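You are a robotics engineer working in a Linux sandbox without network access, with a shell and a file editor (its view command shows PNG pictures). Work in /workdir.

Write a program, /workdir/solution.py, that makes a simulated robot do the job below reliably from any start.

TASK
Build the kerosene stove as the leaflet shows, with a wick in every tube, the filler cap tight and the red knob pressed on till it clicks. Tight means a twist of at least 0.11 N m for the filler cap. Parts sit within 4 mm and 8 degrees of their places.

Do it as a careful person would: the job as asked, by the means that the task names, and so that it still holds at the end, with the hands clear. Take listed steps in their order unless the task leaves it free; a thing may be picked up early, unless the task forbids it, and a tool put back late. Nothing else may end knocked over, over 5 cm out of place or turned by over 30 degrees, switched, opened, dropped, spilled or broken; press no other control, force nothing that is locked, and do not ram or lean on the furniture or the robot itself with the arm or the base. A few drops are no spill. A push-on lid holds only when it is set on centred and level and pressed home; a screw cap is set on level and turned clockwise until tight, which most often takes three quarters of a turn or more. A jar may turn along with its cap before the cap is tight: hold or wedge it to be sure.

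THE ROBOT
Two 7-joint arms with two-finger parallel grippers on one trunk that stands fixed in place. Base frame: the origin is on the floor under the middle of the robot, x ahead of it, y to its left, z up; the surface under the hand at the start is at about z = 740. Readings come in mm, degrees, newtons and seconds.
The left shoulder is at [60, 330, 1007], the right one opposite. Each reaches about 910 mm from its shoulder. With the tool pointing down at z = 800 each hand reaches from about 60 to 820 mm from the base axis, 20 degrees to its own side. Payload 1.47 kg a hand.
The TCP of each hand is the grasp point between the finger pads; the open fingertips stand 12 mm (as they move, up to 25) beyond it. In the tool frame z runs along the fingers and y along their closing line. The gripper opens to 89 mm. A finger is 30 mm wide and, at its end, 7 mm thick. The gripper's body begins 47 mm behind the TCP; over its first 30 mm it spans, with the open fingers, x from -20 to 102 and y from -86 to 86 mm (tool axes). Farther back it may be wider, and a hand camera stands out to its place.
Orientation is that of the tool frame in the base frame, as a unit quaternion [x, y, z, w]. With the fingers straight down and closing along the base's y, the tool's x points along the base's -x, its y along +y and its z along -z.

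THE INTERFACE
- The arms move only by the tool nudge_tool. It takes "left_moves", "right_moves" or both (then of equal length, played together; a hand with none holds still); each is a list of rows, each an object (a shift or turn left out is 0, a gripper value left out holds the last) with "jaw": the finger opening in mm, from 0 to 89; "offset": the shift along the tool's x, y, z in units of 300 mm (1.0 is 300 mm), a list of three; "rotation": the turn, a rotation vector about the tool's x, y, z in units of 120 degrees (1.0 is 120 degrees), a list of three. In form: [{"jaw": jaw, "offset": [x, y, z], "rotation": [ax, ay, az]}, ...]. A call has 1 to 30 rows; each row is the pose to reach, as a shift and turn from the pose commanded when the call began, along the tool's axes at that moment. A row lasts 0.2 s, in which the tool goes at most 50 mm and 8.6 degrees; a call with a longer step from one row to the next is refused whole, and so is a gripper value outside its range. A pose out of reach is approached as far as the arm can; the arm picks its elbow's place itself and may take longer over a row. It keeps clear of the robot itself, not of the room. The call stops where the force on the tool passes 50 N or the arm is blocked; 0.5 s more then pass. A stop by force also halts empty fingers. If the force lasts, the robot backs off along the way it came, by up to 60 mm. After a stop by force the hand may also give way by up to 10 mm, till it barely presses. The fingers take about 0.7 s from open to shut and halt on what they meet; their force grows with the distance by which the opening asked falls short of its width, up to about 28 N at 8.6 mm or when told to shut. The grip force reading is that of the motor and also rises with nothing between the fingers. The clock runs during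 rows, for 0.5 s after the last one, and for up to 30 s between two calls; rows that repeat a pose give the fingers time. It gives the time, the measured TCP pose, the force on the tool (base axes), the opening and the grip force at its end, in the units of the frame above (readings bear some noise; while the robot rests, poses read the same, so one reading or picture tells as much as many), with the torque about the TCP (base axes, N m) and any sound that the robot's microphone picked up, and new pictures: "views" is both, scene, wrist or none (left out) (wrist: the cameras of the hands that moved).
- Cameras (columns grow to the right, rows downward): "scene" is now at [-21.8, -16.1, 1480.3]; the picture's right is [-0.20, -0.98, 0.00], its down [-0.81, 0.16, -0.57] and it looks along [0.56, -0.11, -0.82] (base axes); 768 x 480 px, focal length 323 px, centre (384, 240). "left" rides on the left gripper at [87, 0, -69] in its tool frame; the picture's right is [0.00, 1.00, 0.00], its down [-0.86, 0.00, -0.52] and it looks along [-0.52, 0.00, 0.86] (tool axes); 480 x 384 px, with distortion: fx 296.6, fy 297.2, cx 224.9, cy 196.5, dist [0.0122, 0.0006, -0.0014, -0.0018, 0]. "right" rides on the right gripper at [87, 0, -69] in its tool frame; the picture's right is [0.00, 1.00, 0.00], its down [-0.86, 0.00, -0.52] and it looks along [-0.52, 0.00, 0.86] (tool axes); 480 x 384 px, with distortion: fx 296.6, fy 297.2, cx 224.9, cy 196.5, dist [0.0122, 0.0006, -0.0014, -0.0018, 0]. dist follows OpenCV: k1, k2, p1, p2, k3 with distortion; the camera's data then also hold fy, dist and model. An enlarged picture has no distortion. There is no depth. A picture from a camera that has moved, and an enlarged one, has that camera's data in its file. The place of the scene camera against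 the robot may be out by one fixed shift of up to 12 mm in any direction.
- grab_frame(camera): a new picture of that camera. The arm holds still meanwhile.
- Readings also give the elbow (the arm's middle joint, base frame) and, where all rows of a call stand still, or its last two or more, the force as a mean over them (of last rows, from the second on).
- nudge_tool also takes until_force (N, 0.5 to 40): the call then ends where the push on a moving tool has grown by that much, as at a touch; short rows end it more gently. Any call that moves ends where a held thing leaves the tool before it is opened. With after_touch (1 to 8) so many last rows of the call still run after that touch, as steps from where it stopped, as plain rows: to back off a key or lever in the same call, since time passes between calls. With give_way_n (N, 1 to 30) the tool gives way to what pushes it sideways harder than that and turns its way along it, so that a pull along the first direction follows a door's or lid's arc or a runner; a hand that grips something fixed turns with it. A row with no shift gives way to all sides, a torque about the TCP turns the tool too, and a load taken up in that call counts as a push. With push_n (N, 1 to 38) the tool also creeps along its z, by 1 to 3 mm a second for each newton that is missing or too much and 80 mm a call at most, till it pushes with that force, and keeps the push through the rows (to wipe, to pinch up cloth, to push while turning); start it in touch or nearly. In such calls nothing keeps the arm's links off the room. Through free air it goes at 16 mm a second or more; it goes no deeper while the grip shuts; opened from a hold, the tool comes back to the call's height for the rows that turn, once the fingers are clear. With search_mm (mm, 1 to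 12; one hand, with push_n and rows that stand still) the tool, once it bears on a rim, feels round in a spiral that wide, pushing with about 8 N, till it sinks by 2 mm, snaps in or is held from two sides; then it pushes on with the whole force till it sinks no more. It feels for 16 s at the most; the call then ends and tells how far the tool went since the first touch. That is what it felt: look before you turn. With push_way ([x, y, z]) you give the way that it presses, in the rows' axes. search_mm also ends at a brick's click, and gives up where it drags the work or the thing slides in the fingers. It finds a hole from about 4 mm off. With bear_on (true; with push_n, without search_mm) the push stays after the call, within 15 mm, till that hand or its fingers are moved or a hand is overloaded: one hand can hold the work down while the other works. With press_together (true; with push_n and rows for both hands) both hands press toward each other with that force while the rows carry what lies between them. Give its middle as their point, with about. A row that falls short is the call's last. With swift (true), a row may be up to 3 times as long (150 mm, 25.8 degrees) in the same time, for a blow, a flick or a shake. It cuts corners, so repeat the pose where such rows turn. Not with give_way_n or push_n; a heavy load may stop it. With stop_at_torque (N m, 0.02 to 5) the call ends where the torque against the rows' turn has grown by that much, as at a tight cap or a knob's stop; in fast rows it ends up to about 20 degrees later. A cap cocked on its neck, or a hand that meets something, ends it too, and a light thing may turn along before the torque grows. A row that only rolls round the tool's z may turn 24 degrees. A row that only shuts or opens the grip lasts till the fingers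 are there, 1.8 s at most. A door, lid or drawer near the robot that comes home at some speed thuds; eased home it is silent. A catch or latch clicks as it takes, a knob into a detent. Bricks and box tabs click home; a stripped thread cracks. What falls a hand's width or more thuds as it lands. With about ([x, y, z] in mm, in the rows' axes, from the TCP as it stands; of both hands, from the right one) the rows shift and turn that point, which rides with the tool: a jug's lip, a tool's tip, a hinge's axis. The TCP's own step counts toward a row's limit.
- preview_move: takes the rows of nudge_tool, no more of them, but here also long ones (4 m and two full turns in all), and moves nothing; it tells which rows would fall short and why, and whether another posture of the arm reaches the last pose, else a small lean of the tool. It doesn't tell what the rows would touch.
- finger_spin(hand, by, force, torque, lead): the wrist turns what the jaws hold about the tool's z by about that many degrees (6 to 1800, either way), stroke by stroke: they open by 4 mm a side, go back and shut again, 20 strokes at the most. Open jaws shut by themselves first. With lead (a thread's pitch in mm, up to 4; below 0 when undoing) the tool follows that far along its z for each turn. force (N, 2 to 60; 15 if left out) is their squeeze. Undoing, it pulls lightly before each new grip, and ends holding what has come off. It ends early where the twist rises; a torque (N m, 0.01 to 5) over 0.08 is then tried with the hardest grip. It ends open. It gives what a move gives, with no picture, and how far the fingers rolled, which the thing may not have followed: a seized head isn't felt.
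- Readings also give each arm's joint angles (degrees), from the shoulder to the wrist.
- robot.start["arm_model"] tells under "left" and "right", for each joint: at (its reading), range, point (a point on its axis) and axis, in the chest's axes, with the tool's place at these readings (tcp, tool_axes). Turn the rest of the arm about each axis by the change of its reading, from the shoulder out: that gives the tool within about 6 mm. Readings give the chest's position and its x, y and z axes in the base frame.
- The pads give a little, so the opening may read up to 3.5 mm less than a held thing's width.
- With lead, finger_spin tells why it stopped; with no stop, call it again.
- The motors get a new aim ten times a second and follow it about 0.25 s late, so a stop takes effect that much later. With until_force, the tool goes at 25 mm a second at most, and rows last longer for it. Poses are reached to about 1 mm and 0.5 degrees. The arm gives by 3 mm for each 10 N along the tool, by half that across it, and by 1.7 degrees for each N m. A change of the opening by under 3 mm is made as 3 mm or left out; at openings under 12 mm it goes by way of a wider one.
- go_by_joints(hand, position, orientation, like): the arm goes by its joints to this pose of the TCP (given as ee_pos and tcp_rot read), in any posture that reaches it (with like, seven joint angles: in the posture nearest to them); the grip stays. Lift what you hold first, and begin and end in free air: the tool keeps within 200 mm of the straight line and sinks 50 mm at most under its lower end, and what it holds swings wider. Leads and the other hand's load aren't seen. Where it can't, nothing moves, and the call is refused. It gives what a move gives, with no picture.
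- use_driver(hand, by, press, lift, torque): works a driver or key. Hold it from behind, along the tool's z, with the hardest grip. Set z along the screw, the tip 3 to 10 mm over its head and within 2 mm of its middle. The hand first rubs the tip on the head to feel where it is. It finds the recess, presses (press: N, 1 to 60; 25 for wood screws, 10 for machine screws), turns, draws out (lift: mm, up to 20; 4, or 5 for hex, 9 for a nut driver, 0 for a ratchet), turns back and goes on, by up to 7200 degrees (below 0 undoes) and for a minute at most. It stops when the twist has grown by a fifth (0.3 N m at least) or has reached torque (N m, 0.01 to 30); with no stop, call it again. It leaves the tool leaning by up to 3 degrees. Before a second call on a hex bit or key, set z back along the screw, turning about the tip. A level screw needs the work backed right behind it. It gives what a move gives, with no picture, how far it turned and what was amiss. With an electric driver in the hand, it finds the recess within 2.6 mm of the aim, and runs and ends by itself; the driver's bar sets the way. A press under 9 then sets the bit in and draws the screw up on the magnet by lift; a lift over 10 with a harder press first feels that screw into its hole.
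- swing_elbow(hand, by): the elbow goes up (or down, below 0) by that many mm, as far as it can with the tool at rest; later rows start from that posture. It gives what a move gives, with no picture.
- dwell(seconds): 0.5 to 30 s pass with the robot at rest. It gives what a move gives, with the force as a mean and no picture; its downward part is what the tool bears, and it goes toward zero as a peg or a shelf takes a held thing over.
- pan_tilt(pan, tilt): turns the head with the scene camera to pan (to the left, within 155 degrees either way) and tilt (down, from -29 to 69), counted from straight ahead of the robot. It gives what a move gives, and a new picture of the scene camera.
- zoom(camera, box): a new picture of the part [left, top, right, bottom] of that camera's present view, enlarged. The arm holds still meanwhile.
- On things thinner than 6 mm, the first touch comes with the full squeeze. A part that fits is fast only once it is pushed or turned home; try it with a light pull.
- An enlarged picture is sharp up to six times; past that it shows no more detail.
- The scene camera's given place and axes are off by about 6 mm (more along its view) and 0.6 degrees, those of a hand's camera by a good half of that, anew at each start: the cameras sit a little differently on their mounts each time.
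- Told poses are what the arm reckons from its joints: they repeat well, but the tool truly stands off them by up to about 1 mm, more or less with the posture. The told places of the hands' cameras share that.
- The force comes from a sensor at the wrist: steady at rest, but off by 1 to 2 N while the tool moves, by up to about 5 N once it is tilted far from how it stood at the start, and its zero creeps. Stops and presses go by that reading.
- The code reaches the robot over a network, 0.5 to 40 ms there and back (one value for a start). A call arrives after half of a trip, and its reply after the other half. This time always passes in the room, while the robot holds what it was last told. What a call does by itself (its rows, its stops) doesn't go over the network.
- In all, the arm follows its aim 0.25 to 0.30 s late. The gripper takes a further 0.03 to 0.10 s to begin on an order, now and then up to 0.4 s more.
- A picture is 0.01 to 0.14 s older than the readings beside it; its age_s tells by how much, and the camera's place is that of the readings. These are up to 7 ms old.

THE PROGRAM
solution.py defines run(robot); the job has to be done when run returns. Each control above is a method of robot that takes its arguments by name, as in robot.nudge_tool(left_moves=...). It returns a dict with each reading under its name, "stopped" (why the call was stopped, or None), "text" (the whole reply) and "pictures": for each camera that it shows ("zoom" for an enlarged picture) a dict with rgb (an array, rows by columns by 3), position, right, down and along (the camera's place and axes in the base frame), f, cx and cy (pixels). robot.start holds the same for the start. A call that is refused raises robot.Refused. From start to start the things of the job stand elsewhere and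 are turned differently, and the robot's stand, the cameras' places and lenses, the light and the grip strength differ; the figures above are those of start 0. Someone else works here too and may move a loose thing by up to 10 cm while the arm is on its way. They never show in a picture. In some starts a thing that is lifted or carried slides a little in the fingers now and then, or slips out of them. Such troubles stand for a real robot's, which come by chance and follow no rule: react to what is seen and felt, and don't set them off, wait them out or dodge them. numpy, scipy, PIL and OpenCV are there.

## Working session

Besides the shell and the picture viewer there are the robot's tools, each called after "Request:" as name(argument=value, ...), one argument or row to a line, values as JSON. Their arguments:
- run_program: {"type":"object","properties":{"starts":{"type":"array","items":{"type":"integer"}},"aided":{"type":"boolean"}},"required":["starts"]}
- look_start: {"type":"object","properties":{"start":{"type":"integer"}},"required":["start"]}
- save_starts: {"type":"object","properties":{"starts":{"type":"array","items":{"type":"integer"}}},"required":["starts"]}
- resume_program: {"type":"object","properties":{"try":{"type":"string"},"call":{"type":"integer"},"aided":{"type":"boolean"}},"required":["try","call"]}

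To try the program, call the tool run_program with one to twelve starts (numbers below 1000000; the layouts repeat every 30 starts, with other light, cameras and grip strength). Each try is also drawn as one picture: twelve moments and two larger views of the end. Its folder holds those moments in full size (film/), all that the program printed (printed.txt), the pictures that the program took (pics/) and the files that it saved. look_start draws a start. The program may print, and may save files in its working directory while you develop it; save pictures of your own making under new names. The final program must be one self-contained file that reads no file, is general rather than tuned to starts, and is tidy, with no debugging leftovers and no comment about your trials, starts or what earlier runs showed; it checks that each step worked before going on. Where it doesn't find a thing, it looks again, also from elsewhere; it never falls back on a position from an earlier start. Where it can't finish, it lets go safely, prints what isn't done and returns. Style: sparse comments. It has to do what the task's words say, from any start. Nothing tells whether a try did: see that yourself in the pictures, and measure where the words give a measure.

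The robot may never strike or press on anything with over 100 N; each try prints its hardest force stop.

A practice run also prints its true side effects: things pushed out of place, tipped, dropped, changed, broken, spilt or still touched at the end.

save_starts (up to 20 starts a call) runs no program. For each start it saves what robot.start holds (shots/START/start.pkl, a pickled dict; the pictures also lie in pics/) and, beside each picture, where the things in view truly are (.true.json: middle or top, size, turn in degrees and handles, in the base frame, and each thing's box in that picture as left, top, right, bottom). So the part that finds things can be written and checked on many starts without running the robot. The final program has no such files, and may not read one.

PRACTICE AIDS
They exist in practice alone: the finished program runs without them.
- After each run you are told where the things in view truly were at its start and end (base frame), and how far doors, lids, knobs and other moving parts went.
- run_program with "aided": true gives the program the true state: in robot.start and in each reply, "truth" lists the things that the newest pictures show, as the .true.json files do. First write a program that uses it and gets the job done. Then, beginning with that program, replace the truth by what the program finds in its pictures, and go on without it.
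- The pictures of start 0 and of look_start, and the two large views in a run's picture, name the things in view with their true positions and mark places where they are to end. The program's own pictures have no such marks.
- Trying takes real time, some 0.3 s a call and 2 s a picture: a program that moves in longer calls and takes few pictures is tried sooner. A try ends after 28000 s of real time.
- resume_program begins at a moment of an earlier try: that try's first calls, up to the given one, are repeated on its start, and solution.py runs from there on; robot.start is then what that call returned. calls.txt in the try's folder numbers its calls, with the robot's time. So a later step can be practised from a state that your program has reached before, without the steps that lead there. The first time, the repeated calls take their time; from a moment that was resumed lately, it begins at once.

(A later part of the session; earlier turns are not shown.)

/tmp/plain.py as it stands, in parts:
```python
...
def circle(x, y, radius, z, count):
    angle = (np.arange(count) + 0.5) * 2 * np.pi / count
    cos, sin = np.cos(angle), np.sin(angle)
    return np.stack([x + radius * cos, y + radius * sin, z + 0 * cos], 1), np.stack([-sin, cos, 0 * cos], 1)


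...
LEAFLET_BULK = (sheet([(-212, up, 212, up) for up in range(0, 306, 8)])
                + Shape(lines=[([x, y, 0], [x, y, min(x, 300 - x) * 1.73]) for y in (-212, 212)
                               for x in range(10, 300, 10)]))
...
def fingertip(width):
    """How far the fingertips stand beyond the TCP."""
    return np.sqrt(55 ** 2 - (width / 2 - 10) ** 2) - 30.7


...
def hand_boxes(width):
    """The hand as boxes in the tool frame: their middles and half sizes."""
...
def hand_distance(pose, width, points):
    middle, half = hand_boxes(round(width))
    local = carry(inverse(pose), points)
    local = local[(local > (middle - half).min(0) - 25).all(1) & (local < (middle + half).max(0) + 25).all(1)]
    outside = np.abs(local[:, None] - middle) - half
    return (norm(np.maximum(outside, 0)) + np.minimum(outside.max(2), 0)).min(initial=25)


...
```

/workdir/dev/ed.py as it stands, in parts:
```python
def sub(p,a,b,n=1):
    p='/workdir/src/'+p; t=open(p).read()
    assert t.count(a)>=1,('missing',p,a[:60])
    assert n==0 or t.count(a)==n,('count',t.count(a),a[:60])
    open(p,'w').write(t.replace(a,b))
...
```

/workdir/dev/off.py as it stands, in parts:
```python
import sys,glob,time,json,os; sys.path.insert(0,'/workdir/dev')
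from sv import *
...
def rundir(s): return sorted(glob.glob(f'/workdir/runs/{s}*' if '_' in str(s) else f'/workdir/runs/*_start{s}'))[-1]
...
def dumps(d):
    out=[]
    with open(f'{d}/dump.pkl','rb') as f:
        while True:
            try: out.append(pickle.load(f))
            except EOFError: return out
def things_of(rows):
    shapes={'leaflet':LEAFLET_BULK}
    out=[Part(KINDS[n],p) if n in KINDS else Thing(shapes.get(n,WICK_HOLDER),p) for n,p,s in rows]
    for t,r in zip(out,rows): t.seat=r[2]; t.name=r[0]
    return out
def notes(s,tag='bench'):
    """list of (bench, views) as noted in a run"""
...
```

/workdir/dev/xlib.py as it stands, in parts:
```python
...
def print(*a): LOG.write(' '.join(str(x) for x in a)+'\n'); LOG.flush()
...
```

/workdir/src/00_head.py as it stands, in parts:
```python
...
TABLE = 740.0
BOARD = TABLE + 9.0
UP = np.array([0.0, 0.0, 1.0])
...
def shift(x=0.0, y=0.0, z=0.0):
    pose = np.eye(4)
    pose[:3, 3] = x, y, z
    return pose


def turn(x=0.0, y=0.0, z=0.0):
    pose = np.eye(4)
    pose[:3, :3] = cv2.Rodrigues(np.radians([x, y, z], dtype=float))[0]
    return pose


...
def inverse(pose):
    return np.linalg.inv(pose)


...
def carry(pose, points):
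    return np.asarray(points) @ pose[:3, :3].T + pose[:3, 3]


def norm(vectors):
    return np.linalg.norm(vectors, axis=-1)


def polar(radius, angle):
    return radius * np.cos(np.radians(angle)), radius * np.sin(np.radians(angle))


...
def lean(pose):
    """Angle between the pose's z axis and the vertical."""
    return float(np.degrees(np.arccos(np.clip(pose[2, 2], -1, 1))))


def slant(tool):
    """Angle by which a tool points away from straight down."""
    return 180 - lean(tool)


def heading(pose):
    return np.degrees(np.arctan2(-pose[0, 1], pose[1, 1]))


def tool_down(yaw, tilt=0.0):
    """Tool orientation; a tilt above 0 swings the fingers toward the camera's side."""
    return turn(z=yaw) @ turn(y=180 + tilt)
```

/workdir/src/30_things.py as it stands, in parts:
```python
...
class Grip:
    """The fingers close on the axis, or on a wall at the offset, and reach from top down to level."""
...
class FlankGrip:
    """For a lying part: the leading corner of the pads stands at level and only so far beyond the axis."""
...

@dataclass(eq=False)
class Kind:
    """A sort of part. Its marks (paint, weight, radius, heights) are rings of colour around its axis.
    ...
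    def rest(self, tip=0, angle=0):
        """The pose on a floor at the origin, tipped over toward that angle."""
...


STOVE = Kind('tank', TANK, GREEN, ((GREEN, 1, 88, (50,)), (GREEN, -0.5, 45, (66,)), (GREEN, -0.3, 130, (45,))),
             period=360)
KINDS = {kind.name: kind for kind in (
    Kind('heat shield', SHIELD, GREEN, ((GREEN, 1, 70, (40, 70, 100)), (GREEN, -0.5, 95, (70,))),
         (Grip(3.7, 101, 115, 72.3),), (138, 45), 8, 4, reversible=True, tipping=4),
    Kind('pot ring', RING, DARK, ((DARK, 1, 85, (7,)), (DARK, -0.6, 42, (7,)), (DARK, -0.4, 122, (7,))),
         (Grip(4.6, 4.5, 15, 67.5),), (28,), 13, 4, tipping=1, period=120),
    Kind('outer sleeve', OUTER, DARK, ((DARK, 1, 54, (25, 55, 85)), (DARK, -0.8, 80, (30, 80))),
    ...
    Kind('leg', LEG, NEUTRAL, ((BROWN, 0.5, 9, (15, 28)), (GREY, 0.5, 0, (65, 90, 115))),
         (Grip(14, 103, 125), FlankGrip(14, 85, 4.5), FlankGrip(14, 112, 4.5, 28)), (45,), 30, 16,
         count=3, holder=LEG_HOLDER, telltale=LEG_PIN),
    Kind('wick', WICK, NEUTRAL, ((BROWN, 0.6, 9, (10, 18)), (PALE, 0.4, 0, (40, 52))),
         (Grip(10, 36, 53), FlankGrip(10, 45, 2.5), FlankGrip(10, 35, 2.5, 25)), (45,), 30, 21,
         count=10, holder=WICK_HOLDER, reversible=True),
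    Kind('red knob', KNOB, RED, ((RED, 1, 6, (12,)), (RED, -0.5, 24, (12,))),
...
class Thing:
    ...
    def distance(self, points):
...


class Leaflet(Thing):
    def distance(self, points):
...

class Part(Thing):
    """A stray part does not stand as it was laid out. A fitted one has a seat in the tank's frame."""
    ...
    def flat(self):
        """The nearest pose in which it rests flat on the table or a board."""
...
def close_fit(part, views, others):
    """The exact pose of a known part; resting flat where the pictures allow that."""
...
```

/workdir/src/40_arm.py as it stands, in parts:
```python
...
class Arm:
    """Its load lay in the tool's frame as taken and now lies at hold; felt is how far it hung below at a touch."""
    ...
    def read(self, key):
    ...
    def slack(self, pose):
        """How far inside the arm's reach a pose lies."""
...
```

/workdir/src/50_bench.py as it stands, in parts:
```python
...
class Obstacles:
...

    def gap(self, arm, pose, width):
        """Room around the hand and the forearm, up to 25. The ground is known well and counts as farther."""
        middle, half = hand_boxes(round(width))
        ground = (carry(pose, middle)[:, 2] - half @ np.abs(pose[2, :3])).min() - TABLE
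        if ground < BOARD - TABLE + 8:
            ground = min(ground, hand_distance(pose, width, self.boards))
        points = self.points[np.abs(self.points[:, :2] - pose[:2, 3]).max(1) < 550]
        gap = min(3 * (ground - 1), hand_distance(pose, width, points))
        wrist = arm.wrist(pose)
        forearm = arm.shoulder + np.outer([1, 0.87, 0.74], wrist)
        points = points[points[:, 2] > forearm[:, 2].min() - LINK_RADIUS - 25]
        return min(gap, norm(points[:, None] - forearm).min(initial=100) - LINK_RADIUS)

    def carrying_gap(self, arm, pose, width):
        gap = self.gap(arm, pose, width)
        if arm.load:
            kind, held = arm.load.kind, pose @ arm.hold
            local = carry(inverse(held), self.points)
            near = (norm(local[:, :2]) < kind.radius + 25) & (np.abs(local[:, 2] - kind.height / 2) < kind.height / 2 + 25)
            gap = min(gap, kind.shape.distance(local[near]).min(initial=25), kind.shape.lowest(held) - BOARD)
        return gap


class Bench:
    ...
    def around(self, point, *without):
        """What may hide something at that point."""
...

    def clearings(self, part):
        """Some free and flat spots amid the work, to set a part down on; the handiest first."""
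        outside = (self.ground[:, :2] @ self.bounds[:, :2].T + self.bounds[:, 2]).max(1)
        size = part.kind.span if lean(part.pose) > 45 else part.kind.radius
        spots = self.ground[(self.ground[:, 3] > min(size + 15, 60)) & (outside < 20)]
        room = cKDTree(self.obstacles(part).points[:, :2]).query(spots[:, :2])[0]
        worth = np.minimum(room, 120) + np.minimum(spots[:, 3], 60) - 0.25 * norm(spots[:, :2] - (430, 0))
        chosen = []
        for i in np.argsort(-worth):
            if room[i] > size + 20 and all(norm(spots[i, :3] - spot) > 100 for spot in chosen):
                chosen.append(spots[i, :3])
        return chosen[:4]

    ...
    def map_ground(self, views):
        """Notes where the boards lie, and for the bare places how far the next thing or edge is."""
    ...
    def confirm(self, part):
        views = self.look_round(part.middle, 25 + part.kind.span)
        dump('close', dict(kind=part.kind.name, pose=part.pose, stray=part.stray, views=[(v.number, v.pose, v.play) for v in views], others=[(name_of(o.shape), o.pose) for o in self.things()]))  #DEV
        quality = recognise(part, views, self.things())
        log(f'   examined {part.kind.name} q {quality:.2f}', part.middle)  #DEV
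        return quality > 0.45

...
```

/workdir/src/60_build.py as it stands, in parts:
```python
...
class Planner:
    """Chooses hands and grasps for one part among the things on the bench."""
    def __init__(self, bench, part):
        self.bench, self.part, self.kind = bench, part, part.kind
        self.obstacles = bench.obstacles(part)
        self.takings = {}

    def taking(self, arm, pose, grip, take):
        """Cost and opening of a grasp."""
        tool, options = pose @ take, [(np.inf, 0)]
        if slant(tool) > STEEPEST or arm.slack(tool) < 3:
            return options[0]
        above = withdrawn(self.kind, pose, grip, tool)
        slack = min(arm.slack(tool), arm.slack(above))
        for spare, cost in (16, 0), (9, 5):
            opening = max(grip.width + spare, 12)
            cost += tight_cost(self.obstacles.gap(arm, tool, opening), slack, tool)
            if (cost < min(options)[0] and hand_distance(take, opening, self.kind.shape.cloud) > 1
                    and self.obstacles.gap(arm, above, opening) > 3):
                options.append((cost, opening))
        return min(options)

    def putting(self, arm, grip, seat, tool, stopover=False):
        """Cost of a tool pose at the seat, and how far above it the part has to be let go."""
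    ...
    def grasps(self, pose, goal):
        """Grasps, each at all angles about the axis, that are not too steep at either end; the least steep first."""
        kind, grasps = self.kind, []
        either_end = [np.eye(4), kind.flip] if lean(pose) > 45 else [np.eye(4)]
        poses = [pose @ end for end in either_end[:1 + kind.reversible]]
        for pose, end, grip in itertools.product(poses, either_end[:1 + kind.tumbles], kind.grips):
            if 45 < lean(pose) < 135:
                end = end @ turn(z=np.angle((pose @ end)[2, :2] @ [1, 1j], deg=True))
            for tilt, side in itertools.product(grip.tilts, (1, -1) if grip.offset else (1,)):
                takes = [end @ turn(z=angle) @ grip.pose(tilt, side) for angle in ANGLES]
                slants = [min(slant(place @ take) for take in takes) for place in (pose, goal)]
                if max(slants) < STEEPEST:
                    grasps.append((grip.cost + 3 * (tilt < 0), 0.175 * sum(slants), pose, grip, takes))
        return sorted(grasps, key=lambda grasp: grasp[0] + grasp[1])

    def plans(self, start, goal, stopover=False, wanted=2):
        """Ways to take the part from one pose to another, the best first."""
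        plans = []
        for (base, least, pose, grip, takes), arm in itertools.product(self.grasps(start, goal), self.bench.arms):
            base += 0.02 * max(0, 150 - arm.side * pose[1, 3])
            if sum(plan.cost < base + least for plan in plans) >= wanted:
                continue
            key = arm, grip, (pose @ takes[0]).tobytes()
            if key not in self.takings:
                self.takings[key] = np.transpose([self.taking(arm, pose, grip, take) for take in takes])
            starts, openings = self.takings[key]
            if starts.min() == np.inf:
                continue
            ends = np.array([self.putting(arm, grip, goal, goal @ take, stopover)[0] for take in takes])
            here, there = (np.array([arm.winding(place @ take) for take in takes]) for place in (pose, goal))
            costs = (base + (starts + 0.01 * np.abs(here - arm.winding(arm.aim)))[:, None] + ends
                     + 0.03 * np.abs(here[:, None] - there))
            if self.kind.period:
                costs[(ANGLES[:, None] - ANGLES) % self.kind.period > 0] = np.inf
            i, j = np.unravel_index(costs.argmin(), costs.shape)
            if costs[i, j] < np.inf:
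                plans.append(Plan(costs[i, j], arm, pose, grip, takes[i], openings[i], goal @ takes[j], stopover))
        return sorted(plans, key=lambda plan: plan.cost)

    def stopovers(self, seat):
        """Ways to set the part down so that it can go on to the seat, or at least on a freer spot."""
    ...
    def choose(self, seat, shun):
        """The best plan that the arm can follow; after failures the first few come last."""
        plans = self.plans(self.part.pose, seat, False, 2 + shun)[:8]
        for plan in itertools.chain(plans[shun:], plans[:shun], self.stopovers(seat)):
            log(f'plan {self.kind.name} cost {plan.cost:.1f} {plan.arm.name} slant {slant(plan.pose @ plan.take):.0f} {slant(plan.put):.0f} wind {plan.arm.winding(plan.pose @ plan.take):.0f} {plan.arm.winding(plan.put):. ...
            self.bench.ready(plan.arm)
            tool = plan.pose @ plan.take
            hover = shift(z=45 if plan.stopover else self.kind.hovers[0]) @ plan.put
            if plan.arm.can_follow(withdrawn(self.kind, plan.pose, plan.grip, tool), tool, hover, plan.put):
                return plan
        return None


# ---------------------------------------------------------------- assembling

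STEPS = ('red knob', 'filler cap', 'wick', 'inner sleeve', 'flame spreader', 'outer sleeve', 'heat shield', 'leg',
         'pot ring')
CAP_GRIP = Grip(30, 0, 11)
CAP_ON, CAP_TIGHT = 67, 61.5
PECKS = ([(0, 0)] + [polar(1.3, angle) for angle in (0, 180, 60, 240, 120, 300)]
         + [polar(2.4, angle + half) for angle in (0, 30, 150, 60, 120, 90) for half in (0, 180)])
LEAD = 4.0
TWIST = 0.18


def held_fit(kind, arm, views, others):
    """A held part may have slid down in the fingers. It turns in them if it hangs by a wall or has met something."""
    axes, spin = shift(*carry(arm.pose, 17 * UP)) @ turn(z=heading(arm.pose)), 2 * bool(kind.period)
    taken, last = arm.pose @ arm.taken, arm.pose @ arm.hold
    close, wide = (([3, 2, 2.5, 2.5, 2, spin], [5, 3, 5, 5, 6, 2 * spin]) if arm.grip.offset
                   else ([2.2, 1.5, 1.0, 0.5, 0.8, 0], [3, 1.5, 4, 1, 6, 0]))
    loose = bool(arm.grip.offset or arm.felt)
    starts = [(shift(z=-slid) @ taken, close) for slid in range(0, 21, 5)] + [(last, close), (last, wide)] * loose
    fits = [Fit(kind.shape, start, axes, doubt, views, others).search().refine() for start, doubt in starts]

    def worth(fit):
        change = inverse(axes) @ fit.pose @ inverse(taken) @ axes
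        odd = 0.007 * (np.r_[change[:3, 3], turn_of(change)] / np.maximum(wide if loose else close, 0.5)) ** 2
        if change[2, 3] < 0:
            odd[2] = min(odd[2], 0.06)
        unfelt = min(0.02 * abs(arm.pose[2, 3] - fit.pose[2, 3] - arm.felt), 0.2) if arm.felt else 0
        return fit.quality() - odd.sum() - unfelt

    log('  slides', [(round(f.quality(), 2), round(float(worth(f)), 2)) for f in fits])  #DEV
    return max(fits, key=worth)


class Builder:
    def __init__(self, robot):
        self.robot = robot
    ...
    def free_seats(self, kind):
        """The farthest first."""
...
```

```bash
cd /workdir && cp -r src src_bak_0545 && cat > dev/e40.py <<'EOF'
import sys; sys.path.insert(0,'/workdir/dev')
from ed import *
sub('50_bench.py','''    def gap(self, arm, pose, width):
        """Room around the hand and the forearm, up to 25. The ground is known well and counts as farther."""
        middle, half = hand_boxes(round(width))
        ground = (carry(pose, middle)[:, 2] - half @ np.abs(pose[2, :3])).min() - TABLE
        if ground < BOARD - TABLE + 8:
            ground = min(ground, hand_distance(pose, width, self.boards))
''','''    def gap(self, arm, pose, width, floor=TABLE):
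        """Room around the hand and the forearm, up to 25. The ground is known well and counts as farther."""
        middle, half = hand_boxes(round(width))
        lowest = (carry(pose, middle)[:, 2] - half @ np.abs(pose[2, :3])).min()
        ground = min(lowest - floor, hand_distance(pose, width, self.boards) if lowest < BOARD + 8 else 8.5)
''')
sub('50_bench.py','''    def carrying_gap(self''','''    def rooms(self, kind, pose):
        """How far a part stands, seen from above, from the things and from the boards that rise beside it."""
        axis, floor = carry(pose, np.outer(np.linspace(0, kind.height, 7), UP)), kind.shape.lowest(pose)
        return [norm(points[points[:, 2] > floor + 4, None, :2] - axis[:, :2]).min(0, initial=200) - kind.radius
                for points in (self.points, self.boards)]

    def carrying_gap(self''')
sub('50_bench.py','''        log(f'   examined {part.kind.name} q {quality:.2f}', part.middle)  #DEV
''','''        if quality > 0.45:
            part.pose = close_fit(part, views, self.around(part.middle, part)).pose
        log(f'   examined {part.kind.name} q {quality:.2f}', part.middle)  #DEV
''')
sub('50_bench.py','''    def clearings(self, part):
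        """Some free and flat spots amid the work, to set a part down on; the handiest first."""
        outside = (self.ground[:, :2] @ self.bounds[:, :2].T + self.bounds[:, 2]).max(1)
        size = part.kind.span if lean(part.pose) > 45 else part.kind.radius
        spots = self.ground[(self.ground[:, 3] > min(size + 15, 60)) & (outside < 20)]
''','''    def outside(self, points):
        """How far points lie beyond the stretch of table on which the work was laid out."""
        return (points[..., :2] @ self.bounds[:, :2].T + self.bounds[:, 2]).max(-1)

    def clearings(self, part):
        """Some free and flat spots amid the work, to set a part down on; the handiest first."""
        size = part.kind.span if lean(part.pose) > 45 else part.kind.radius
        spots = self.ground[(self.ground[:, 3] > min(size + 15, 60)) & (self.outside(self.ground) < 20)]
''')
sub('30_things.py','''@dataclass(eq=False)
class Kind:''','''class EndGrip(FlankGrip):
    """For a rod that lies against something: a corner of each pad covers one of its ends."""

    def pose(self, tilt, side=1):
        corner = shift(tilt * (15.5 - self.beyond), 0, self.beyond - fingertip(self.width))
        return shift(z=self.level) @ turn(x=90) @ tool_down(0) @ corner


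@dataclass(eq=False)
class Kind:''')
sub('30_things.py','''(Grip(10, 36, 53), FlankGrip(10, 45, 2.5), FlankGrip(10, 35, 2.5, 25)), (45,), 30, 21,
         count=10,''','''(Grip(10, 36, 53), FlankGrip(10, 45, 2.5), FlankGrip(10, 35, 2.5, 25), EndGrip(52, 26, 2.5, 40, (1, -1))),
         (45,), 30, 21, count=10,''')
sub('60_build.py','''        slack = min(arm.slack(tool), arm.slack(above))
        for spare''','''        slack, floor = min(arm.slack(tool), arm.slack(above)), max(TABLE, self.kind.shape.lowest(pose))
        for spare''')
sub('60_build.py','self.obstacles.gap(arm, tool, opening), slack, tool)','self.obstacles.gap(arm, tool, opening, floor), slack, tool)')
sub('60_build.py','''                return plan
        return None
''','''                return plan
        return None

    def pushers(self, angle):
        """Poses of the shut fingers behind the part, to push it toward that angle, with their costs."""
        part, way = self.part, np.r_[polar(1, angle), 0]
        cloud = part.cloud
        rear = shift(*(part.middle - way * ((part.middle - cloud) @ way).max())[:2], part.shape.lowest(part.pose))
        leans = [(0, 0)] + [polar(lean_by, toward) for lean_by in (15, 30) for toward in range(0, 360, 90)]
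        for (x, y), side, edge, behind, height in itertools.product(leans, (90, -90), (0, 12, -12), (20, 10), (3, 11)):
            tool = (rear @ shift(*height * UP - behind * way) @ turn(z=angle + side) @ turn(x=x) @ tool_down(0, y)
                    @ shift(edge, 0, -fingertip(0)))
            if hand_distance(tool, 0, cloud) > 2:
                yield from ((0.4 * abs(edge) + height + 0.2 * slant(tool), arm, tool, height) for arm in self.bench.arms)

    def shove(self):
        """The push that gives the part most room: the arm, its first pose, how far it may sink and its way."""
        part, obstacles, options = self.part, self.obstacles, []
        floor, farthest = part.shape.lowest(part.pose), max(20, self.bench.outside(part.middle) + 5)

        def room(pose):
            things, boards = obstacles.rooms(self.kind, pose)
            return min(min(things[3], things[-1]), 4 * boards[3:].min(), 70), min(things.min(), boards.min() + 3, 0)

        now, overlap = room(part.pose)
        for angle in np.angle(part.pose[:2, 2] @ [1, 1j], deg=True) + np.arange(0, 360, 90 if lean(part.pose) > 45 else 45):
            pushers = list(self.pushers(angle))
            for length in range(0, 170, 20):
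                step, pushed = shift(*polar(length, angle)), shift(*polar(max(length - 10, 0), angle))
                pushers = [(cost, arm, tool, height) for cost, arm, tool, height in pushers
                           if min(arm.slack(step @ tool), arm.slack(shift(z=45) @ step @ tool)) > 10
                           and obstacles.gap(arm, step @ tool, 0, floor) > 1]
                then, clash = room(pushed @ part.pose)
                if not pushers or clash < overlap - 2 or self.bench.outside(carry(pushed, part.middle)) > farthest:
                    break
                cost, arm, tool, height = min(pushers, key=lambda pusher: pusher[0])
                if then > now + 8:
                    options.append((cost + 0.15 * length - then, arm, tool, height - 3, step))
        return min(options, key=lambda option: option[0])[1:] if options else None
''')
EOF
python3 dev/e40.py
cat > dev/t33.py <<'EOF'
exec(open('/workdir/dev/off.py').read())
import types
np.set_printoptions(precision=1,suppress=True)
def log(*a): pass
def bench_of(run,idx=-1):
    d=rundir(run); ns=[n for t,n in dumps(d) if t=='bench']
    b,vs=list(notes(run))[0]
    n=ns[idx]
    class R: start={f'{h}_{k}':v for h in('left','right') for k,v in (('ee_pos',[330,370,1150]),('tcp_rot',[0,1,0,0]))}
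    b.arms=[Arm(R,'left'),Arm(R,'right')]
    for a in b.arms: a.aim=a.home
    b.map_ground(vs)
    first=list(notes(run))
    b.tank=Part(STOVE,n['tank']); b.loose,b.fitted,b.fixtures=(things_of(n[g]) for g in ('loose','fitted','fixtures'))
    for t in b.fixtures:
        if t.shape is LEAFLET_BULK: t.__class__=Leaflet
    b.bounds=ConvexHull(np.vstack([b.tank.cloud]+[t.pose[:3,3] for t in b.fixtures if t.shape is not LEAFLET_BULK]+[t.middle for t in b.loose]+[b.boards])[:,:2]).equations
    return b
if __name__=='__main__':
    run,name,count=sys.argv[1],sys.argv[2],int(sys.argv[3])
    b=bench_of(run,int(sys.argv[4]) if len(sys.argv)>4 else -1); kind=KINDS[name]
    B=Builder.__new__(Builder); B.bench=b
    b.loose=[p for p in b.loose if p.kind is not kind or p.pose[2,2]>.9]
    seat=b.tank.pose@B.free_seats(kind)[0]
    rng=np.random.default_rng(1); ob=b.obstacles(); tree=cKDTree(b.boards[:,:2]); done=0
    print('fitted',[p.kind.name for p in b.fitted])
    while done<count:
        mode=rng.choice(['wall','edge','shelf'] if name=='wick' else ['wall','edge'])
        a=rng.uniform(0,360); c=b.tank.pose[:2,3]
        if mode=='wall': xy=c+polar(111.2+kind.radius+rng.choice([0,0,8,20]),a); z=TABLE; ang=a+rng.choice([90,-90])
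        elif mode=='shelf': xy=c+polar(68.3+kind.radius+rng.choice([0,0,8,20]),a); z=TABLE+55; ang=a+rng.choice([90,-90])
        else:
            p=c+polar(rng.uniform(130,260),a); d,i=tree.query(p)
            if not 25<d<50: continue
            n=(p-b.boards[i,:2])/d; xy=b.boards[i,:2]+n*(kind.radius-3+rng.choice([0,0,6])); z=TABLE; ang=np.degrees(np.arctan2(n[1],n[0]))+rng.choice([90,-90])
        part=Part(kind,shift(*xy,z)@kind.rest(90,ang),stray=True)
        if kind.shape.distance(carry(inverse(part.pose),ob.points)).min()<-1: continue
        if mode=='wall' and ob.rooms(kind,part.pose)[1].min()<-4: continue
        done+=1; t=time.time(); story=[]
        for step in range(4):
            pl=Planner(b,part); plans=pl.plans(part.pose,seat)
            if plans: story.append(f'direct {plans[0].cost:.0f}'); break
            p=next(pl.stopovers(seat),None)
            if p: story.append(f'stopover {p.cost:.0f} {type(p.grip).__name__}'); break
            s=pl.shove()
            if not s: story.append('STUCK'); break
            way=s[3][:3,3]; story.append(f'shove {norm(way):.0f} ax{abs(way@part.pose[:3,2])/norm(way):.0f} slant{slant(s[1]):.0f} sink{s[2]}')
            part.pose=shift(*way*(1-10/norm(way)))@part.pose
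            if norm(part.middle[:2]-c)>112: part.pose=part.flat()
        print(mode,xy,'r%.0f'%norm(xy-c),story,'%.0fs'%(time.time()-t),flush=True)
EOF
(timeout 550 python3 dev/t33.py 024_start136 leg 14 > /tmp/a.txt 2>&1 &) ; timeout 550 python3 dev/t33.py 023_start126 wick 18; sleep 5; cat /tmp/a.txt
```

```text
fitted ['red knob', 'filler cap', 'wick', 'wick', 'wick', 'wick', 'wick', 'wick', 'wick', 'wick', 'wick']
shelf [ 506.9 -100.4] r73 ['stopover 95 EndGrip'] 149s
wall [ 500.3 -148.5] r116 ['shove 140 ax1 slant0 sink8', 'stopover 82 FlankGrip'] 186s
wall [549.9  51.1] r116 ['shove 140 ax1 slant0 sink8', 'stopover 85 FlankGrip'] 182s
fitted ['red knob', 'filler cap', 'wick', 'wick', 'wick', 'wick', 'wick', 'wick', 'wick', 'wick', 'wick', 'wick', 'inner sleeve', 'flame spreader', 'outer sleeve', 'heat shield', 'leg', 'leg']
wall [ 736.5 -126.9] r126 ['shove 100 ax1 slant15 sink8', 'STUCK'] 11s
wall [ 728.4 -125.7] r118 ['shove 100 ax1 slant30 sink8', 'STUCK'] 12s
wall [ 503.8 -124.5] r118 ['STUCK'] 13s
wall [695.   -0.1] r118 ['STUCK'] 8s
wall [652.7  32.6] r126 ['shove 20 ax1 slant0 sink8', 'STUCK'] 19s
wall [ 741.6 -103.5] r126 ['STUCK'] 6s
wall [ 494.3 -120.6] r126 ['shove 80 ax1 slant0 sink8', 'direct 50'] 19s
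wall [679.3  11.8] r118 ['STUCK'] 7s
wall [710.5  -4.3] r126 ['STUCK'] 8s
wall [ 692.2 -189.1] r126 ['shove 80 ax1 slant0 sink8', 'STUCK'] 10s
wall [ 645.5 -211. ] r126 ['STUCK'] 8s
wall [ 654.5 -200.1] r118 ['STUCK'] 6s
wall [ 688.9 -181.5] r118 ['STUCK'] 8s
wall [ 594.1 -204.3] r118 ['STUCK'] 13s
```

```bash
cd /workdir && cat > dev/t34.py <<'EOF'
import sys
__name__='x'
exec(open('/workdir/dev/t33.py').read())
b=bench_of('024_start136'); kind=KINDS['leg']; b.loose=[p for p in b.loose if p.kind is not kind]
c=b.tank.pose[:2,3]; print(c, heading(b.tank.pose), [t.pose[:2,3] for t in b.fitted if t.kind is kind], [t.pose[:2,3] for t in b.fixtures if t.shape is LEAFLET_BULK])
im=np.full((900,1200,3),255,np.uint8)
def px(p): return (int(600-p[1]),int(1000-p[0]))
for p in b.boards: cv2.circle(im,px(p),2,(120,180,220),-1)
for p in b.obstacles().points: cv2.circle(im,px(p),1,(0,int(min(255,p[2]-740)),0),-1)
for xy in [(503.8,-124.5),(695,-0.1),(594.1,-204.3),(645.5,-211),(679.3,11.8)]:
    a=np.degrees(np.arctan2(*(np.array(xy)-c)[::-1]))
    part=Part(kind,shift(*xy,TABLE)@kind.rest(90,a+90),stray=True); self=Planner(b,part); obstacles=self.obstacles
    cv2.line(im,px(part.pose[:3,3]),px(carry(part.pose,138*UP)),(0,0,255),12)
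    floor, farthest = part.shape.lowest(part.pose), max(20, self.bench.outside(part.middle) + 5)
    def room(pose):
        things, boards = obstacles.rooms(self.kind, pose)
        return min(min(things[3], things[-1]), 4 * boards[3:].min(), 70), min(things.min(), boards.min() + 3, 0)
    now, overlap = room(part.pose); print(xy,'now',round(now),round(overlap))
    for angle in np.angle(part.pose[:2, 2] @ [1, 1j], deg=True) + np.arange(0, 360, 90):
        pushers = list(self.pushers(angle)); out=[]
        for length in range(0, 170, 20):
            step, pushed = shift(*polar(length, angle)), shift(*polar(max(length - 10, 0), angle))
            reach=[p for p in pushers if min(p[1].slack(step @ p[2]), p[1].slack(shift(z=45) @ step @ p[2])) > 10]
            pushers = [p for p in reach if obstacles.gap(p[1], step @ p[2], 0, floor) > 1]
            then, clash = room(pushed @ part.pose)
            out.append(f'{length}:{len(reach)}/{len(pushers)} r{then:.0f} c{clash:.0f} o{b.outside(carry(pushed, part.middle)):.0f}')
            if not pushers: break
        print('  ',round(angle),out)
cv2.imwrite('view/a.png',im[100:800,100:1100])
EOF
python3 dev/t34.py
```

```text
[616.3 -88.3] -179.7288925292872 [array([712.3, -87.5]), array([ 568.9, -171.7])] [array([836.2, 148.2])]
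(503.8, -124.5) now 1 0
   -72 ['0:192/52 r1 c0 o-91', '20:52/19 r1 c0 o-93', '40:19/10 r4 c0 o-99', '60:10/3 r-14 c-1 o-104', '80:3/2 r-20 c-2 o-110', '100:2/2 r-23 c-5 o-115', '120:2/2 r-25 c-5 o-121', '140:2/2 r-24 c-4 o-127', '160:2/2 r-26 c-3 o-132']
   18 ['0:218/37 r1 c0 o-91', '20:37/7 r-4 c-6 o-100', '40:7/0 r-6 c-6 o-119']
   108 ['0:163/31 r1 c0 o-91', '20:31/14 r1 c0 o-88', '40:14/7 r5 c0 o-82', '60:7/3 r3 c0 o-77', '80:3/2 r1 c0 o-71', '100:2/2 r3 c0 o-66', '120:2/2 r8 c-3 o-60', '140:2/2 r16 c-2 o-55', '160:2/2 r26 c-3 o-49']
   198 ['0:226/0 r1 c0 o-91']
(695, -0.1) now 1 0
   138 ['0:40/0 r1 c0 o-57']
   228 ['0:39/0 r1 c0 o-57']
   318 ['0:196/19 r1 c0 o-57', '20:17/4 r2 c0 o-49', '40:3/2 r5 c0 o-34', '60:1/0 r2 c0 o-19']
   408 ['0:117/0 r1 c0 o-57']
(594.1, -204.3) now 1 0
   -11 ['0:222/47 r1 c0 o-156', '20:47/18 r1 c0 o-146', '40:18/6 r5 c0 o-126', '60:6/3 r11 c0 o-107', '80:3/2 r15 c0 o-87', '100:2/2 r1 c0 o-67', '120:2/1 r2 c0 o-48', '140:1/0 r4 c0 o-28']
   79 ['0:82/9 r1 c0 o-156', '20:9/2 r-4 c-6 o-154', '40:2/0 r-4 c-6 o-150']
   169 ['0:148/27 r1 c0 o-156', '20:27/14 r1 c0 o-166', '40:14/6 r4 c0 o-149', '60:6/0 r2 c0 o-130']
   259 ['0:184/0 r1 c0 o-156']
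(645.5, -211) now 9 0
   13 ['0:168/15 r9 c0 o-104', '20:15/7 r9 c0 o-95', '40:7/4 r12 c0 o-75', '60:4/2 r18 c0 o-56', '80:2/2 r27 c0 o-36', '100:2/2 r37 c0 o-17', '120:2/2 r50 c0 o2', '140:2/2 r64 c0 o22', '160:2/2 r70 c0 o41']
   103 ['0:55/6 r9 c0 o-104', '20:6/2 r-1 c-1 o-107', '40:2/0 r-4 c-7 o-112']
   193 ['0:120/25 r9 c0 o-104', '20:25/19 r9 c0 o-114', '40:19/11 r12 c0 o-134', '60:11/9 r10 c-1 o-153', '80:9/6 r9 c-1 o-161', '100:6/3 r10 c-2 o-141', '120:3/3 r-8 c-3 o-122', '140:3/2 r-23 c-4 o-102', '160:2/2 r-24 c-4 o-83']
   283 ['0:79/0 r9 c0 o-104']
(679.3, 11.8) now 1 0
   148 ['0:42/0 r1 c0 o-73']
   238 ['0:68/6 r1 c0 o-73', '20:6/0 r-5 c-6 o-78']
   328 ['0:227/13 r1 c0 o-73', '20:13/6 r1 c0 o-64', '40:5/3 r5 c0 o-47', '60:2/0 r3 c0 o-30']
   418 ['0:125/0 r1 c0 o-73']
```

View /workdir/view/a.png

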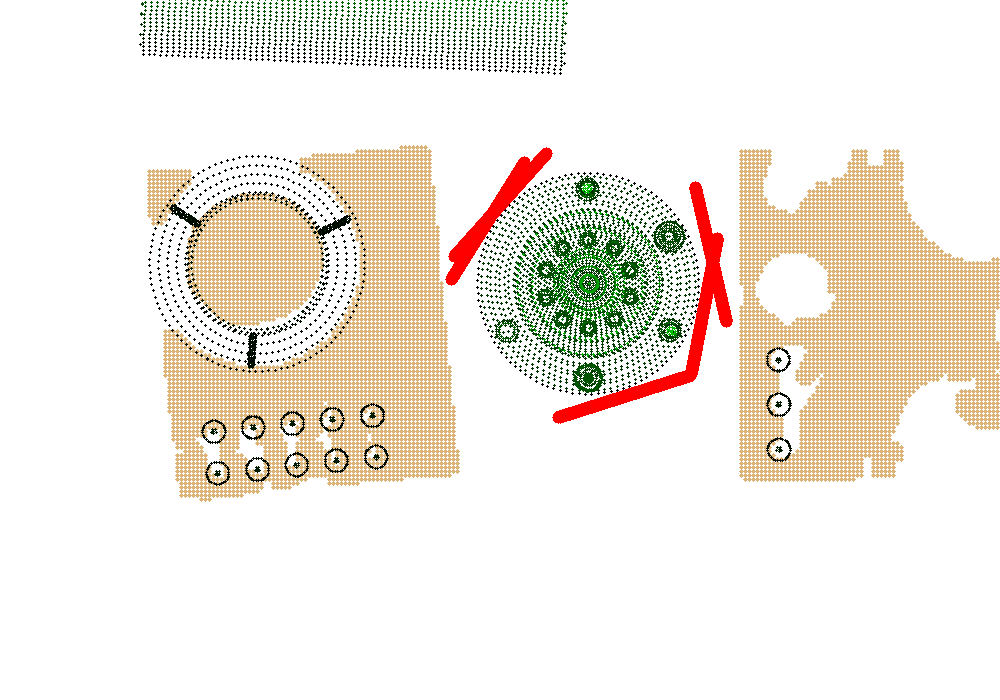

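```bash
cd /workdir && cat > dev/e41.py <<'EOF'
import sys; sys.path.insert(0,'/workdir/dev')
from ed import *
sub('50_bench.py','''        points = self.points[np.abs(self.points[:, :2] - pose[:2, 3]).max(1) < 550]
''','''        if ground < 0:
            return 3 * (ground - 1)
        points = self.points[np.abs(self.points[:, :2] - pose[:2, 3]).max(1) < 550]
''')
sub('60_build.py','self.takings = {}','self.takings, self.puttings = {}, {}')
sub('60_build.py','''            ends = np.array([self.putting(arm, grip, goal, goal @ take, stopover)[0] for take in takes])
''','''            key = arm, grip, (goal @ takes[0]).round(3).tobytes()
            if key not in self.puttings:
                self.puttings[key] = np.array([self.putting(arm, grip, goal, goal @ take, stopover)[0] for take in takes])
            ends = self.puttings[key]
''')
sub('60_build.py','either_end[:1 + kind.tumbles]','either_end[:1 + (kind.telltale is not None)]')
sub('30_things.py','FlankGrip(14, 112, 4.5, 28)), (45,), 30, 16,\n         count=3,','FlankGrip(14, 108, 4.5, 28), FlankGrip(14, 120, 4.5, 36)),\n         (45,), 30, 16, count=3,')
EOF
python3 dev/e41.py; (timeout 400 python3 dev/t33.py 024_start136 leg 14 > /tmp/a.txt 2>&1 &) ; timeout 400 python3 dev/t33.py 024_start135 leg 14; sleep 5; cat /tmp/a.txt
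```

```text
fitted ['red knob', 'filler cap', 'wick', 'wick', 'wick', 'wick', 'wick', 'wick', 'wick', 'wick', 'wick', 'wick', 'inner sleeve', 'flame spreader', 'outer sleeve', 'heat shield', 'leg', 'leg']
wall [525.6  28.5] r126 ['shove 120 ax1 slant15 sink8', 'direct 45'] 23s
wall [517.6  29.7] r118 ['shove 140 ax1 slant15 sink8', 'direct 45'] 21s
wall [293.   30.9] r118 ['shove 60 ax1 slant15 sink8', 'direct 51'] 20s
wall [484.2 155.3] r118 ['STUCK'] 11s
wall [441.9 188. ] r126 ['shove 40 ax1 slant0 sink8', 'stopover 121 FlankGrip'] 19s
wall [530.8  51.9] r126 ['STUCK'] 13s
wall [283.5  34.8] r126 ['shove 100 ax1 slant0 sink8', 'direct 54'] 19s
wall [468.4 167.2] r118 ['STUCK'] 11s
wall [499.7 151.1] r126 ['shove 20 ax1 slant0 sink8', 'stopover 139 FlankGrip'] 28s
wall [481.4 -33.7] r126 ['shove 80 ax1 slant0 sink8', 'direct 80'] 13s
wall [434.7 -55.6] r126 ['shove 140 ax1 slant30 sink8', 'stopover 78 FlankGrip'] 40s
wall [443.7 -44.7] r118 ['STUCK'] 13s
wall [478.1 -26.1] r118 ['STUCK'] 11s
wall [383.3 -48.9] r118 ['shove 160 ax1 slant15 sink8', 'direct 50'] 27s
fitted ['red knob', 'filler cap', 'wick', 'wick', 'wick', 'wick', 'wick', 'wick', 'wick', 'wick', 'wick', 'wick', 'inner sleeve', 'flame spreader', 'outer sleeve', 'heat shield', 'leg', 'leg']
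wall [ 736.5 -126.9] r126 ['shove 100 ax1 slant15 sink8', 'STUCK'] 21s
wall [ 728.4 -125.7] r118 ['shove 100 ax1 slant30 sink8', 'STUCK'] 22s
wall [ 503.8 -124.5] r118 ['STUCK'] 17s
wall [695.   -0.1] r118 ['STUCK'] 10s
wall [652.7  32.6] r126 ['shove 20 ax1 slant0 sink8', 'STUCK'] 21s
wall [ 741.6 -103.5] r126 ['STUCK'] 8s
wall [ 494.3 -120.6] r126 ['shove 80 ax1 slant0 sink8', 'direct 50'] 19s
wall [679.3  11.8] r118 ['STUCK'] 10s
wall [710.5  -4.3] r126 ['STUCK'] 9s
wall [ 692.2 -189.1] r126 ['shove 80 ax1 slant0 sink8', 'STUCK'] 16s
wall [ 645.5 -211. ] r126 ['STUCK'] 9s
wall [ 654.5 -200.1] r118 ['STUCK'] 9s
wall [ 688.9 -181.5] r118 ['STUCK'] 9s
wall [ 594.1 -204.3] r118 ['STUCK'] 12s
```

```bash
cd /workdir && cat > dev/t35.py <<'EOF'
import sys
__name__='x'
exec(open('/workdir/dev/t33.py').read())
b=bench_of('024_start136'); kind=KINDS['leg']; b.loose=[p for p in b.loose if p.kind is not kind]
c=b.tank.pose[:2,3]
for xy in [(503.8,-124.5),(695,-0.1),(594.1,-204.3),(645.5,-211),(494.3,-120.6)]:
    a=np.degrees(np.arctan2(*(np.array(xy)-c)[::-1]))
    part=Part(kind,shift(*xy,TABLE)@kind.rest(90,a+90),stray=True); self=Planner(b,part); ob=self.obstacles
    print(xy)
    for base,least,pose,grip,takes in self.grasps(part.pose,part.pose):
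        if grip.level<110: continue
        take=min(takes,key=lambda t:slant(pose@t)); tool=pose@take
        if slant(tool)<35: continue
        mid,half=hand_boxes(23); loc=carry(inverse(tool),ob.points); out=np.abs(loc[:,None]-mid)-half; d=(norm(np.maximum(out,0))+np.minimum(out.max(2),0)).min(0)
        print('  ',grip.level,'at',tool[:3,3],'slant %.0f'%slant(tool),'slack',[round(a.slack(tool)) for a in b.arms],'gap',[round(ob.gap(a,tool,23)) for a in b.arms],'board %.1f'%hand_distance(tool,23,ob.boards),'things %.1f box %d'%(d.min(),d.argmin()),'low %.1f'%((carry(tool, mid)[:, 2] - half @ np.abs(tool[2, :3])).min()-TABLE))
EOF
python3 dev/t35.py
```

```text
(503.8, -124.5)
   120 at [ 520.1 -175.1  771.2] slant 37 slack [-122, 102] gap [-11, -11] board 4.1 things -11.3 box 9 low 2.3
   120 at [487.5 -73.9 771.2] slant 37 slack [-29, 137] gap [-7, -7] board 4.1 things -7.5 box 6 low 2.3
   120 at [ 521.2 -178.4  770.7] slant 44 slack [-152, 103] gap [-27, -27] board -7.9 things -9.3 box 12 low -2.5
   120 at [486.4 -70.6 770.7] slant 44 slack [-58, 140] gap [-27, -27] board -8.0 things -7.4 box 6 low -2.5
   120 at [ 520.1 -175.1  771.2] slant 37 slack [-122, 102] gap [-11, -11] board 25.0 things -11.3 box 8 low 2.3
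   120 at [487.5 -73.9 771.2] slant 37 slack [-29, 137] gap [-7, -7] board 25.0 things -7.5 box 7 low 2.3
   120 at [ 522.2 -181.7  769.8] slant 51 slack [-181, 104] gap [-57, -57] board -14.6 things -8.2 box 12 low -18.1
   120 at [485.4 -67.3 769.8] slant 51 slack [-84, 125] gap [-57, -57] board -14.7 things -5.3 box 6 low -18.1
   120 at [ 521.2 -178.4  770.7] slant 44 slack [-152, 103] gap [-7, -7] board 25.0 things -7.2 box 6 low 2.3
   120 at [486.4 -70.6 770.7] slant 44 slack [-58, 140] gap [-7, -7] board 25.0 things -7.4 box 7 low 2.3
   120 at [ 523.4 -185.2  768.3] slant 59 slack [-212, 104] gap [-109, -109] board -9.3 things -3.6 box 9 low -35.5
   120 at [484.2 -63.8 768.3] slant 59 slack [-110, 105] gap [-109, -109] board -9.6 things -3.6 box 6 low -35.5
   120 at [ 522.2 -181.7  769.8] slant 51 slack [-181, 104] gap [-6, -6] board 25.0 things -6.2 box 6 low 2.3
   120 at [485.4 -67.3 769.8] slant 51 slack [-84, 125] gap [-5, -5] board 25.0 things -5.3 box 7 low 2.3
   120 at [ 523.4 -185.2  768.3] slant 59 slack [-212, 104] gap [-5, -5] board 10.6 things -5.2 box 11 low 2.3
   120 at [484.2 -63.8 768.3] slant 59 slack [-110, 105] gap [-4, -4] board 15.1 things -3.6 box 7 low 2.3
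(695, -0.1)
   120 at [655.3  35.3 771.2] slant 37 slack [-23, 40] gap [-7, -7] board 4.1 things -7.5 box 7 low 2.3
   120 at [734.7 -35.5 771.2] slant 37 slack [-215, -102] gap [-14, -14] board 25.0 things -13.8 box 8 low 2.3
   120 at [652.7  37.6 770.7] slant 44 slack [-57, 40] gap [-26, -26] board -7.7 things -6.8 box 7 low -2.5
   120 at [737.3 -37.8 770.7] slant 44 slack [-247, -120] gap [-11, -11] board 25.0 things -7.7 box 6 low -2.5
   120 at [655.3  35.3 771.2] slant 37 slack [-23, 40] gap [-7, -7] board 11.0 things -7.5 box 6 low 2.3
   120 at [734.7 -35.5 771.2] slant 37 slack [-215, -102] gap [-14, -14] board 25.0 things -13.8 box 9 low 2.3
   120 at [650.2  39.9 769.8] slant 51 slack [-90, 38] gap [-57, -57] board -14.4 things -6.4 box 7 low -18.1
   120 at [739.8 -40.1 769.8] slant 51 slack [-277, -138] gap [-57, -57] board 25.0 things -5.7 box 6 low -18.1
   120 at [652.7  37.6 770.7] slant 44 slack [-57, 40] gap [-7, -7] board 9.4 things -6.8 box 6 low 2.3
   120 at [737.3 -37.8 770.7] slant 44 slack [-247, -120] gap [-8, -8] board 25.0 things -7.7 box 7 low 2.3
   120 at [647.4  42.4 768.3] slant 59 slack [-125, 33] gap [-109, -109] board -10.0 things -3.3 box 9 low -35.5
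   120 at [742.6 -42.6 768.3] slant 59 slack [-310, -158] gap [-109, -109] board 25.0 things -3.1 box 6 low -35.5
   120 at [650.2  39.9 769.8] slant 51 slack [-90, 38] gap [-6, -6] board 7.9 things -6.4 box 6 low 2.3
   120 at [739.8 -40.1 769.8] slant 51 slack [-277, -138] gap [-8, -6] board 25.0 things -5.7 box 7 low 2.3
   120 at [647.4  42.4 768.3] slant 59 slack [-125, 33] gap [-3, -3] board 5.4 things -3.3 box 8 low 2.3
   120 at [742.6 -42.6 768.3] slant 59 slack [-310, -158] gap [-8, -3] board 25.0 things -3.1 box 7 low 2.3
(594.1, -204.3)
   120 at [ 646.3 -214.3  771.2] slant 37 slack [-229, -39] gap [-10, -10] board 5.2 things -9.8 box 9 low 2.3
   120 at [ 541.9 -194.3  771.2] slant 37 slack [28, -58] gap [-7, -7] board 22.3 things -7.1 box 6 low 2.3
   120 at [ 649.8 -215.   770.7] slant 44 slack [-258, -70] gap [-11, -11] board 4.9 things -7.8 box 7 low -2.5
   120 at [ 538.4 -193.6  770.7] slant 44 slack [0, -88] gap [-11, -11] board 22.6 things -6.6 box 6 low -2.5
   120 at [ 646.3 -214.3  771.2] slant 37 slack [-229, -39] gap [-10, -10] board 5.2 things -9.8 box 8 low 2.3
   120 at [ 541.9 -194.3  771.2] slant 37 slack [28, -58] gap [-7, -7] board 22.3 things -7.1 box 7 low 2.3
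   120 at [ 653.1 -215.6  769.8] slant 51 slack [-285, -100] gap [-57, -57] board -2.9 things -5.5 box 7 low -18.1
   120 at [ 535.1 -193.   769.8] slant 51 slack [-25, -114] gap [-57, -57] board 21.6 things -6.6 box 6 low -18.1
   120 at [ 649.8 -215.   770.7] slant 44 slack [-258, -70] gap [-8, -8] board 5.2 things -7.8 box 6 low 2.3
   120 at [ 538.4 -193.6  770.7] slant 44 slack [0, -88] gap [-7, -7] board 22.6 things -6.6 box 7 low 2.3
   120 at [ 656.7 -216.3  768.3] slant 59 slack [-314, -131] gap [-109, -109] board 4.7 things -3.3 box 7 low -35.5
   120 at [ 531.5 -192.3  768.3] slant 59 slack [-51, -138] gap [-109, -109] board 16.2 things -3.5 box 8 low -35.5
   120 at [ 653.1 -215.6  769.8] slant 51 slack [-285, -100] gap [-5, -5] board 4.8 things -5.5 box 6 low 2.3
   120 at [ 535.1 -193.   769.8] slant 51 slack [-25, -114] gap [-7, -7] board 21.6 things -6.6 box 7 low 2.3
   120 at [ 656.7 -216.3  768.3] slant 59 slack [-314, -131] gap [-9, -3] board 4.7 things -3.3 box 6 low 2.3
   120 at [ 531.5 -192.3  768.3] slant 59 slack [-51, -138] gap [-3, -3] board 16.2 things -3.5 box 9 low 2.3
(645.5, -211)
   120 at [ 697.3 -198.7  771.2] slant 37 slack [-220, -103] gap [-5, -5] board 18.0 things -5.3 box 7 low 2.3
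   120 at [ 593.7 -223.3  771.2] slant 37 slack [3, -73] gap [-11, -11] board 2.0 things -10.6 box 8 low 2.3
   120 at [ 700.6 -197.9  770.7] slant 44 slack [-242, -135] gap [-11, -11] board 18.4 things -3.5 box 7 low -2.5
   120 at [ 590.4 -224.1  770.7] slant 44 slack [10, -113] gap [-27, -27] board -7.8 things -3.7 box 12 low -2.5
   120 at [ 697.3 -198.7  771.2] slant 37 slack [-220, -103] gap [-5, -5] board 18.0 things -5.3 box 6 low 2.3
   120 at [ 593.7 -223.3  771.2] slant 37 slack [3, -73] gap [-11, -11] board 2.0 things -10.6 box 9 low 2.3
   120 at [ 703.9 -197.1  769.8] slant 51 slack [-264, -166] gap [-57, -57] board 18.7 things -1.8 box 9 low -18.1
   120 at [ 587.1 -224.9  769.8] slant 51 slack [14, -152] gap [-57, -57] board -14.9 things -4.4 box 12 low -18.1
   120 at [ 700.6 -197.9  770.7] slant 44 slack [-242, -135] gap [-4, -4] board 18.4 things -3.5 box 6 low 2.3
   120 at [ 590.4 -224.1  770.7] slant 44 slack [10, -113] gap [-4, -4] board 0.8 things -3.7 box 9 low 2.3
   120 at [ 707.5 -196.3  768.3] slant 59 slack [-287, -199] gap [-109, -109] board 15.6 things -1.1 box 7 low -35.5
   120 at [ 583.5 -225.7  768.3] slant 59 slack [16, -194] gap [-109, -109] board -9.1 things -1.2 box 8 low -35.5
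   120 at [ 703.9 -197.1  769.8] slant 51 slack [-264, -166] gap [-2, -2] board 18.7 things -1.8 box 8 low 2.3
   120 at [ 587.1 -224.9  769.8] slant 51 slack [14, -152] gap [-4, -4] board -0.4 things -2.0 box 7 low 2.3
   120 at [ 707.5 -196.3  768.3] slant 59 slack [-287, -199] gap [-5, -1] board 15.6 things -1.1 box 6 low 2.3
   120 at [ 583.5 -225.7  768.3] slant 59 slack [16, -194] gap [-6, -6] board -0.9 things -4.4 box 11 low 2.3
(494.3, -120.6)
   120 at [ 507.9 -172.   771.2] slant 37 slack [-109, 91] gap [-11, -11] board 4.2 things -11.1 box 9 low 2.3
   120 at [480.7 -69.2 771.2] slant 37 slack [-26, 145] gap [-5, -5] board 4.1 things -4.9 box 6 low 2.3
   120 at [ 508.8 -175.4  770.7] slant 44 slack [-139, 92] gap [-15, -15] board -4.1 things -14.8 box 12 low -2.5
   120 at [479.8 -65.8 770.7] slant 44 slack [-53, 134] gap [-27, -27] board -8.0 things -4.4 box 6 low -2.5
   120 at [ 507.9 -172.   771.2] slant 37 slack [-109, 91] gap [-11, -11] board 25.0 things -11.1 box 8 low 2.3
   120 at [480.7 -69.2 771.2] slant 37 slack [-26, 145] gap [-5, -5] board 25.0 things -4.9 box 7 low 2.3
   120 at [ 509.7 -178.7  769.8] slant 51 slack [-167, 92] gap [-57, -57] board -12.3 things -14.8 box 12 low -18.1
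   120 at [478.9 -62.5 769.8] slant 51 slack [-77, 116] gap [-57, -57] board -14.5 things -2.1 box 8 low -18.1
   120 at [ 508.8 -175.4  770.7] slant 44 slack [-139, 92] gap [-6, -6] board 25.0 things -5.8 box 8 low 2.3
   120 at [479.8 -65.8 770.7] slant 44 slack [-53, 134] gap [-4, -4] board 25.0 things -4.4 box 7 low 2.3
   120 at [ 510.6 -182.2  768.3] slant 59 slack [-198, 93] gap [-109, -109] board -9.9 things -5.0 box 13 low -35.5
   120 at [478.  -59.  768.3] slant 59 slack [-101, 95] gap [-109, -109] board -9.7 things 0.2 box 6 low -35.5
   120 at [ 509.7 -178.7  769.8] slant 51 slack [-167, 92] gap [-3, -3] board 25.0 things -3.0 box 6 low 2.3
   120 at [478.9 -62.5 769.8] slant 51 slack [-77, 116] gap [-2, -2] board 25.0 things -2.1 box 9 low 2.3
   120 at [ 510.6 -182.2  768.3] slant 59 slack [-198, 93] gap [-5, -5] board 10.6 things -5.2 box 11 low 2.3
   120 at [478.  -59.  768.3] slant 59 slack [-101, 95] gap [0, 0] board 12.4 things 0.2 box 7 low 2.3
```

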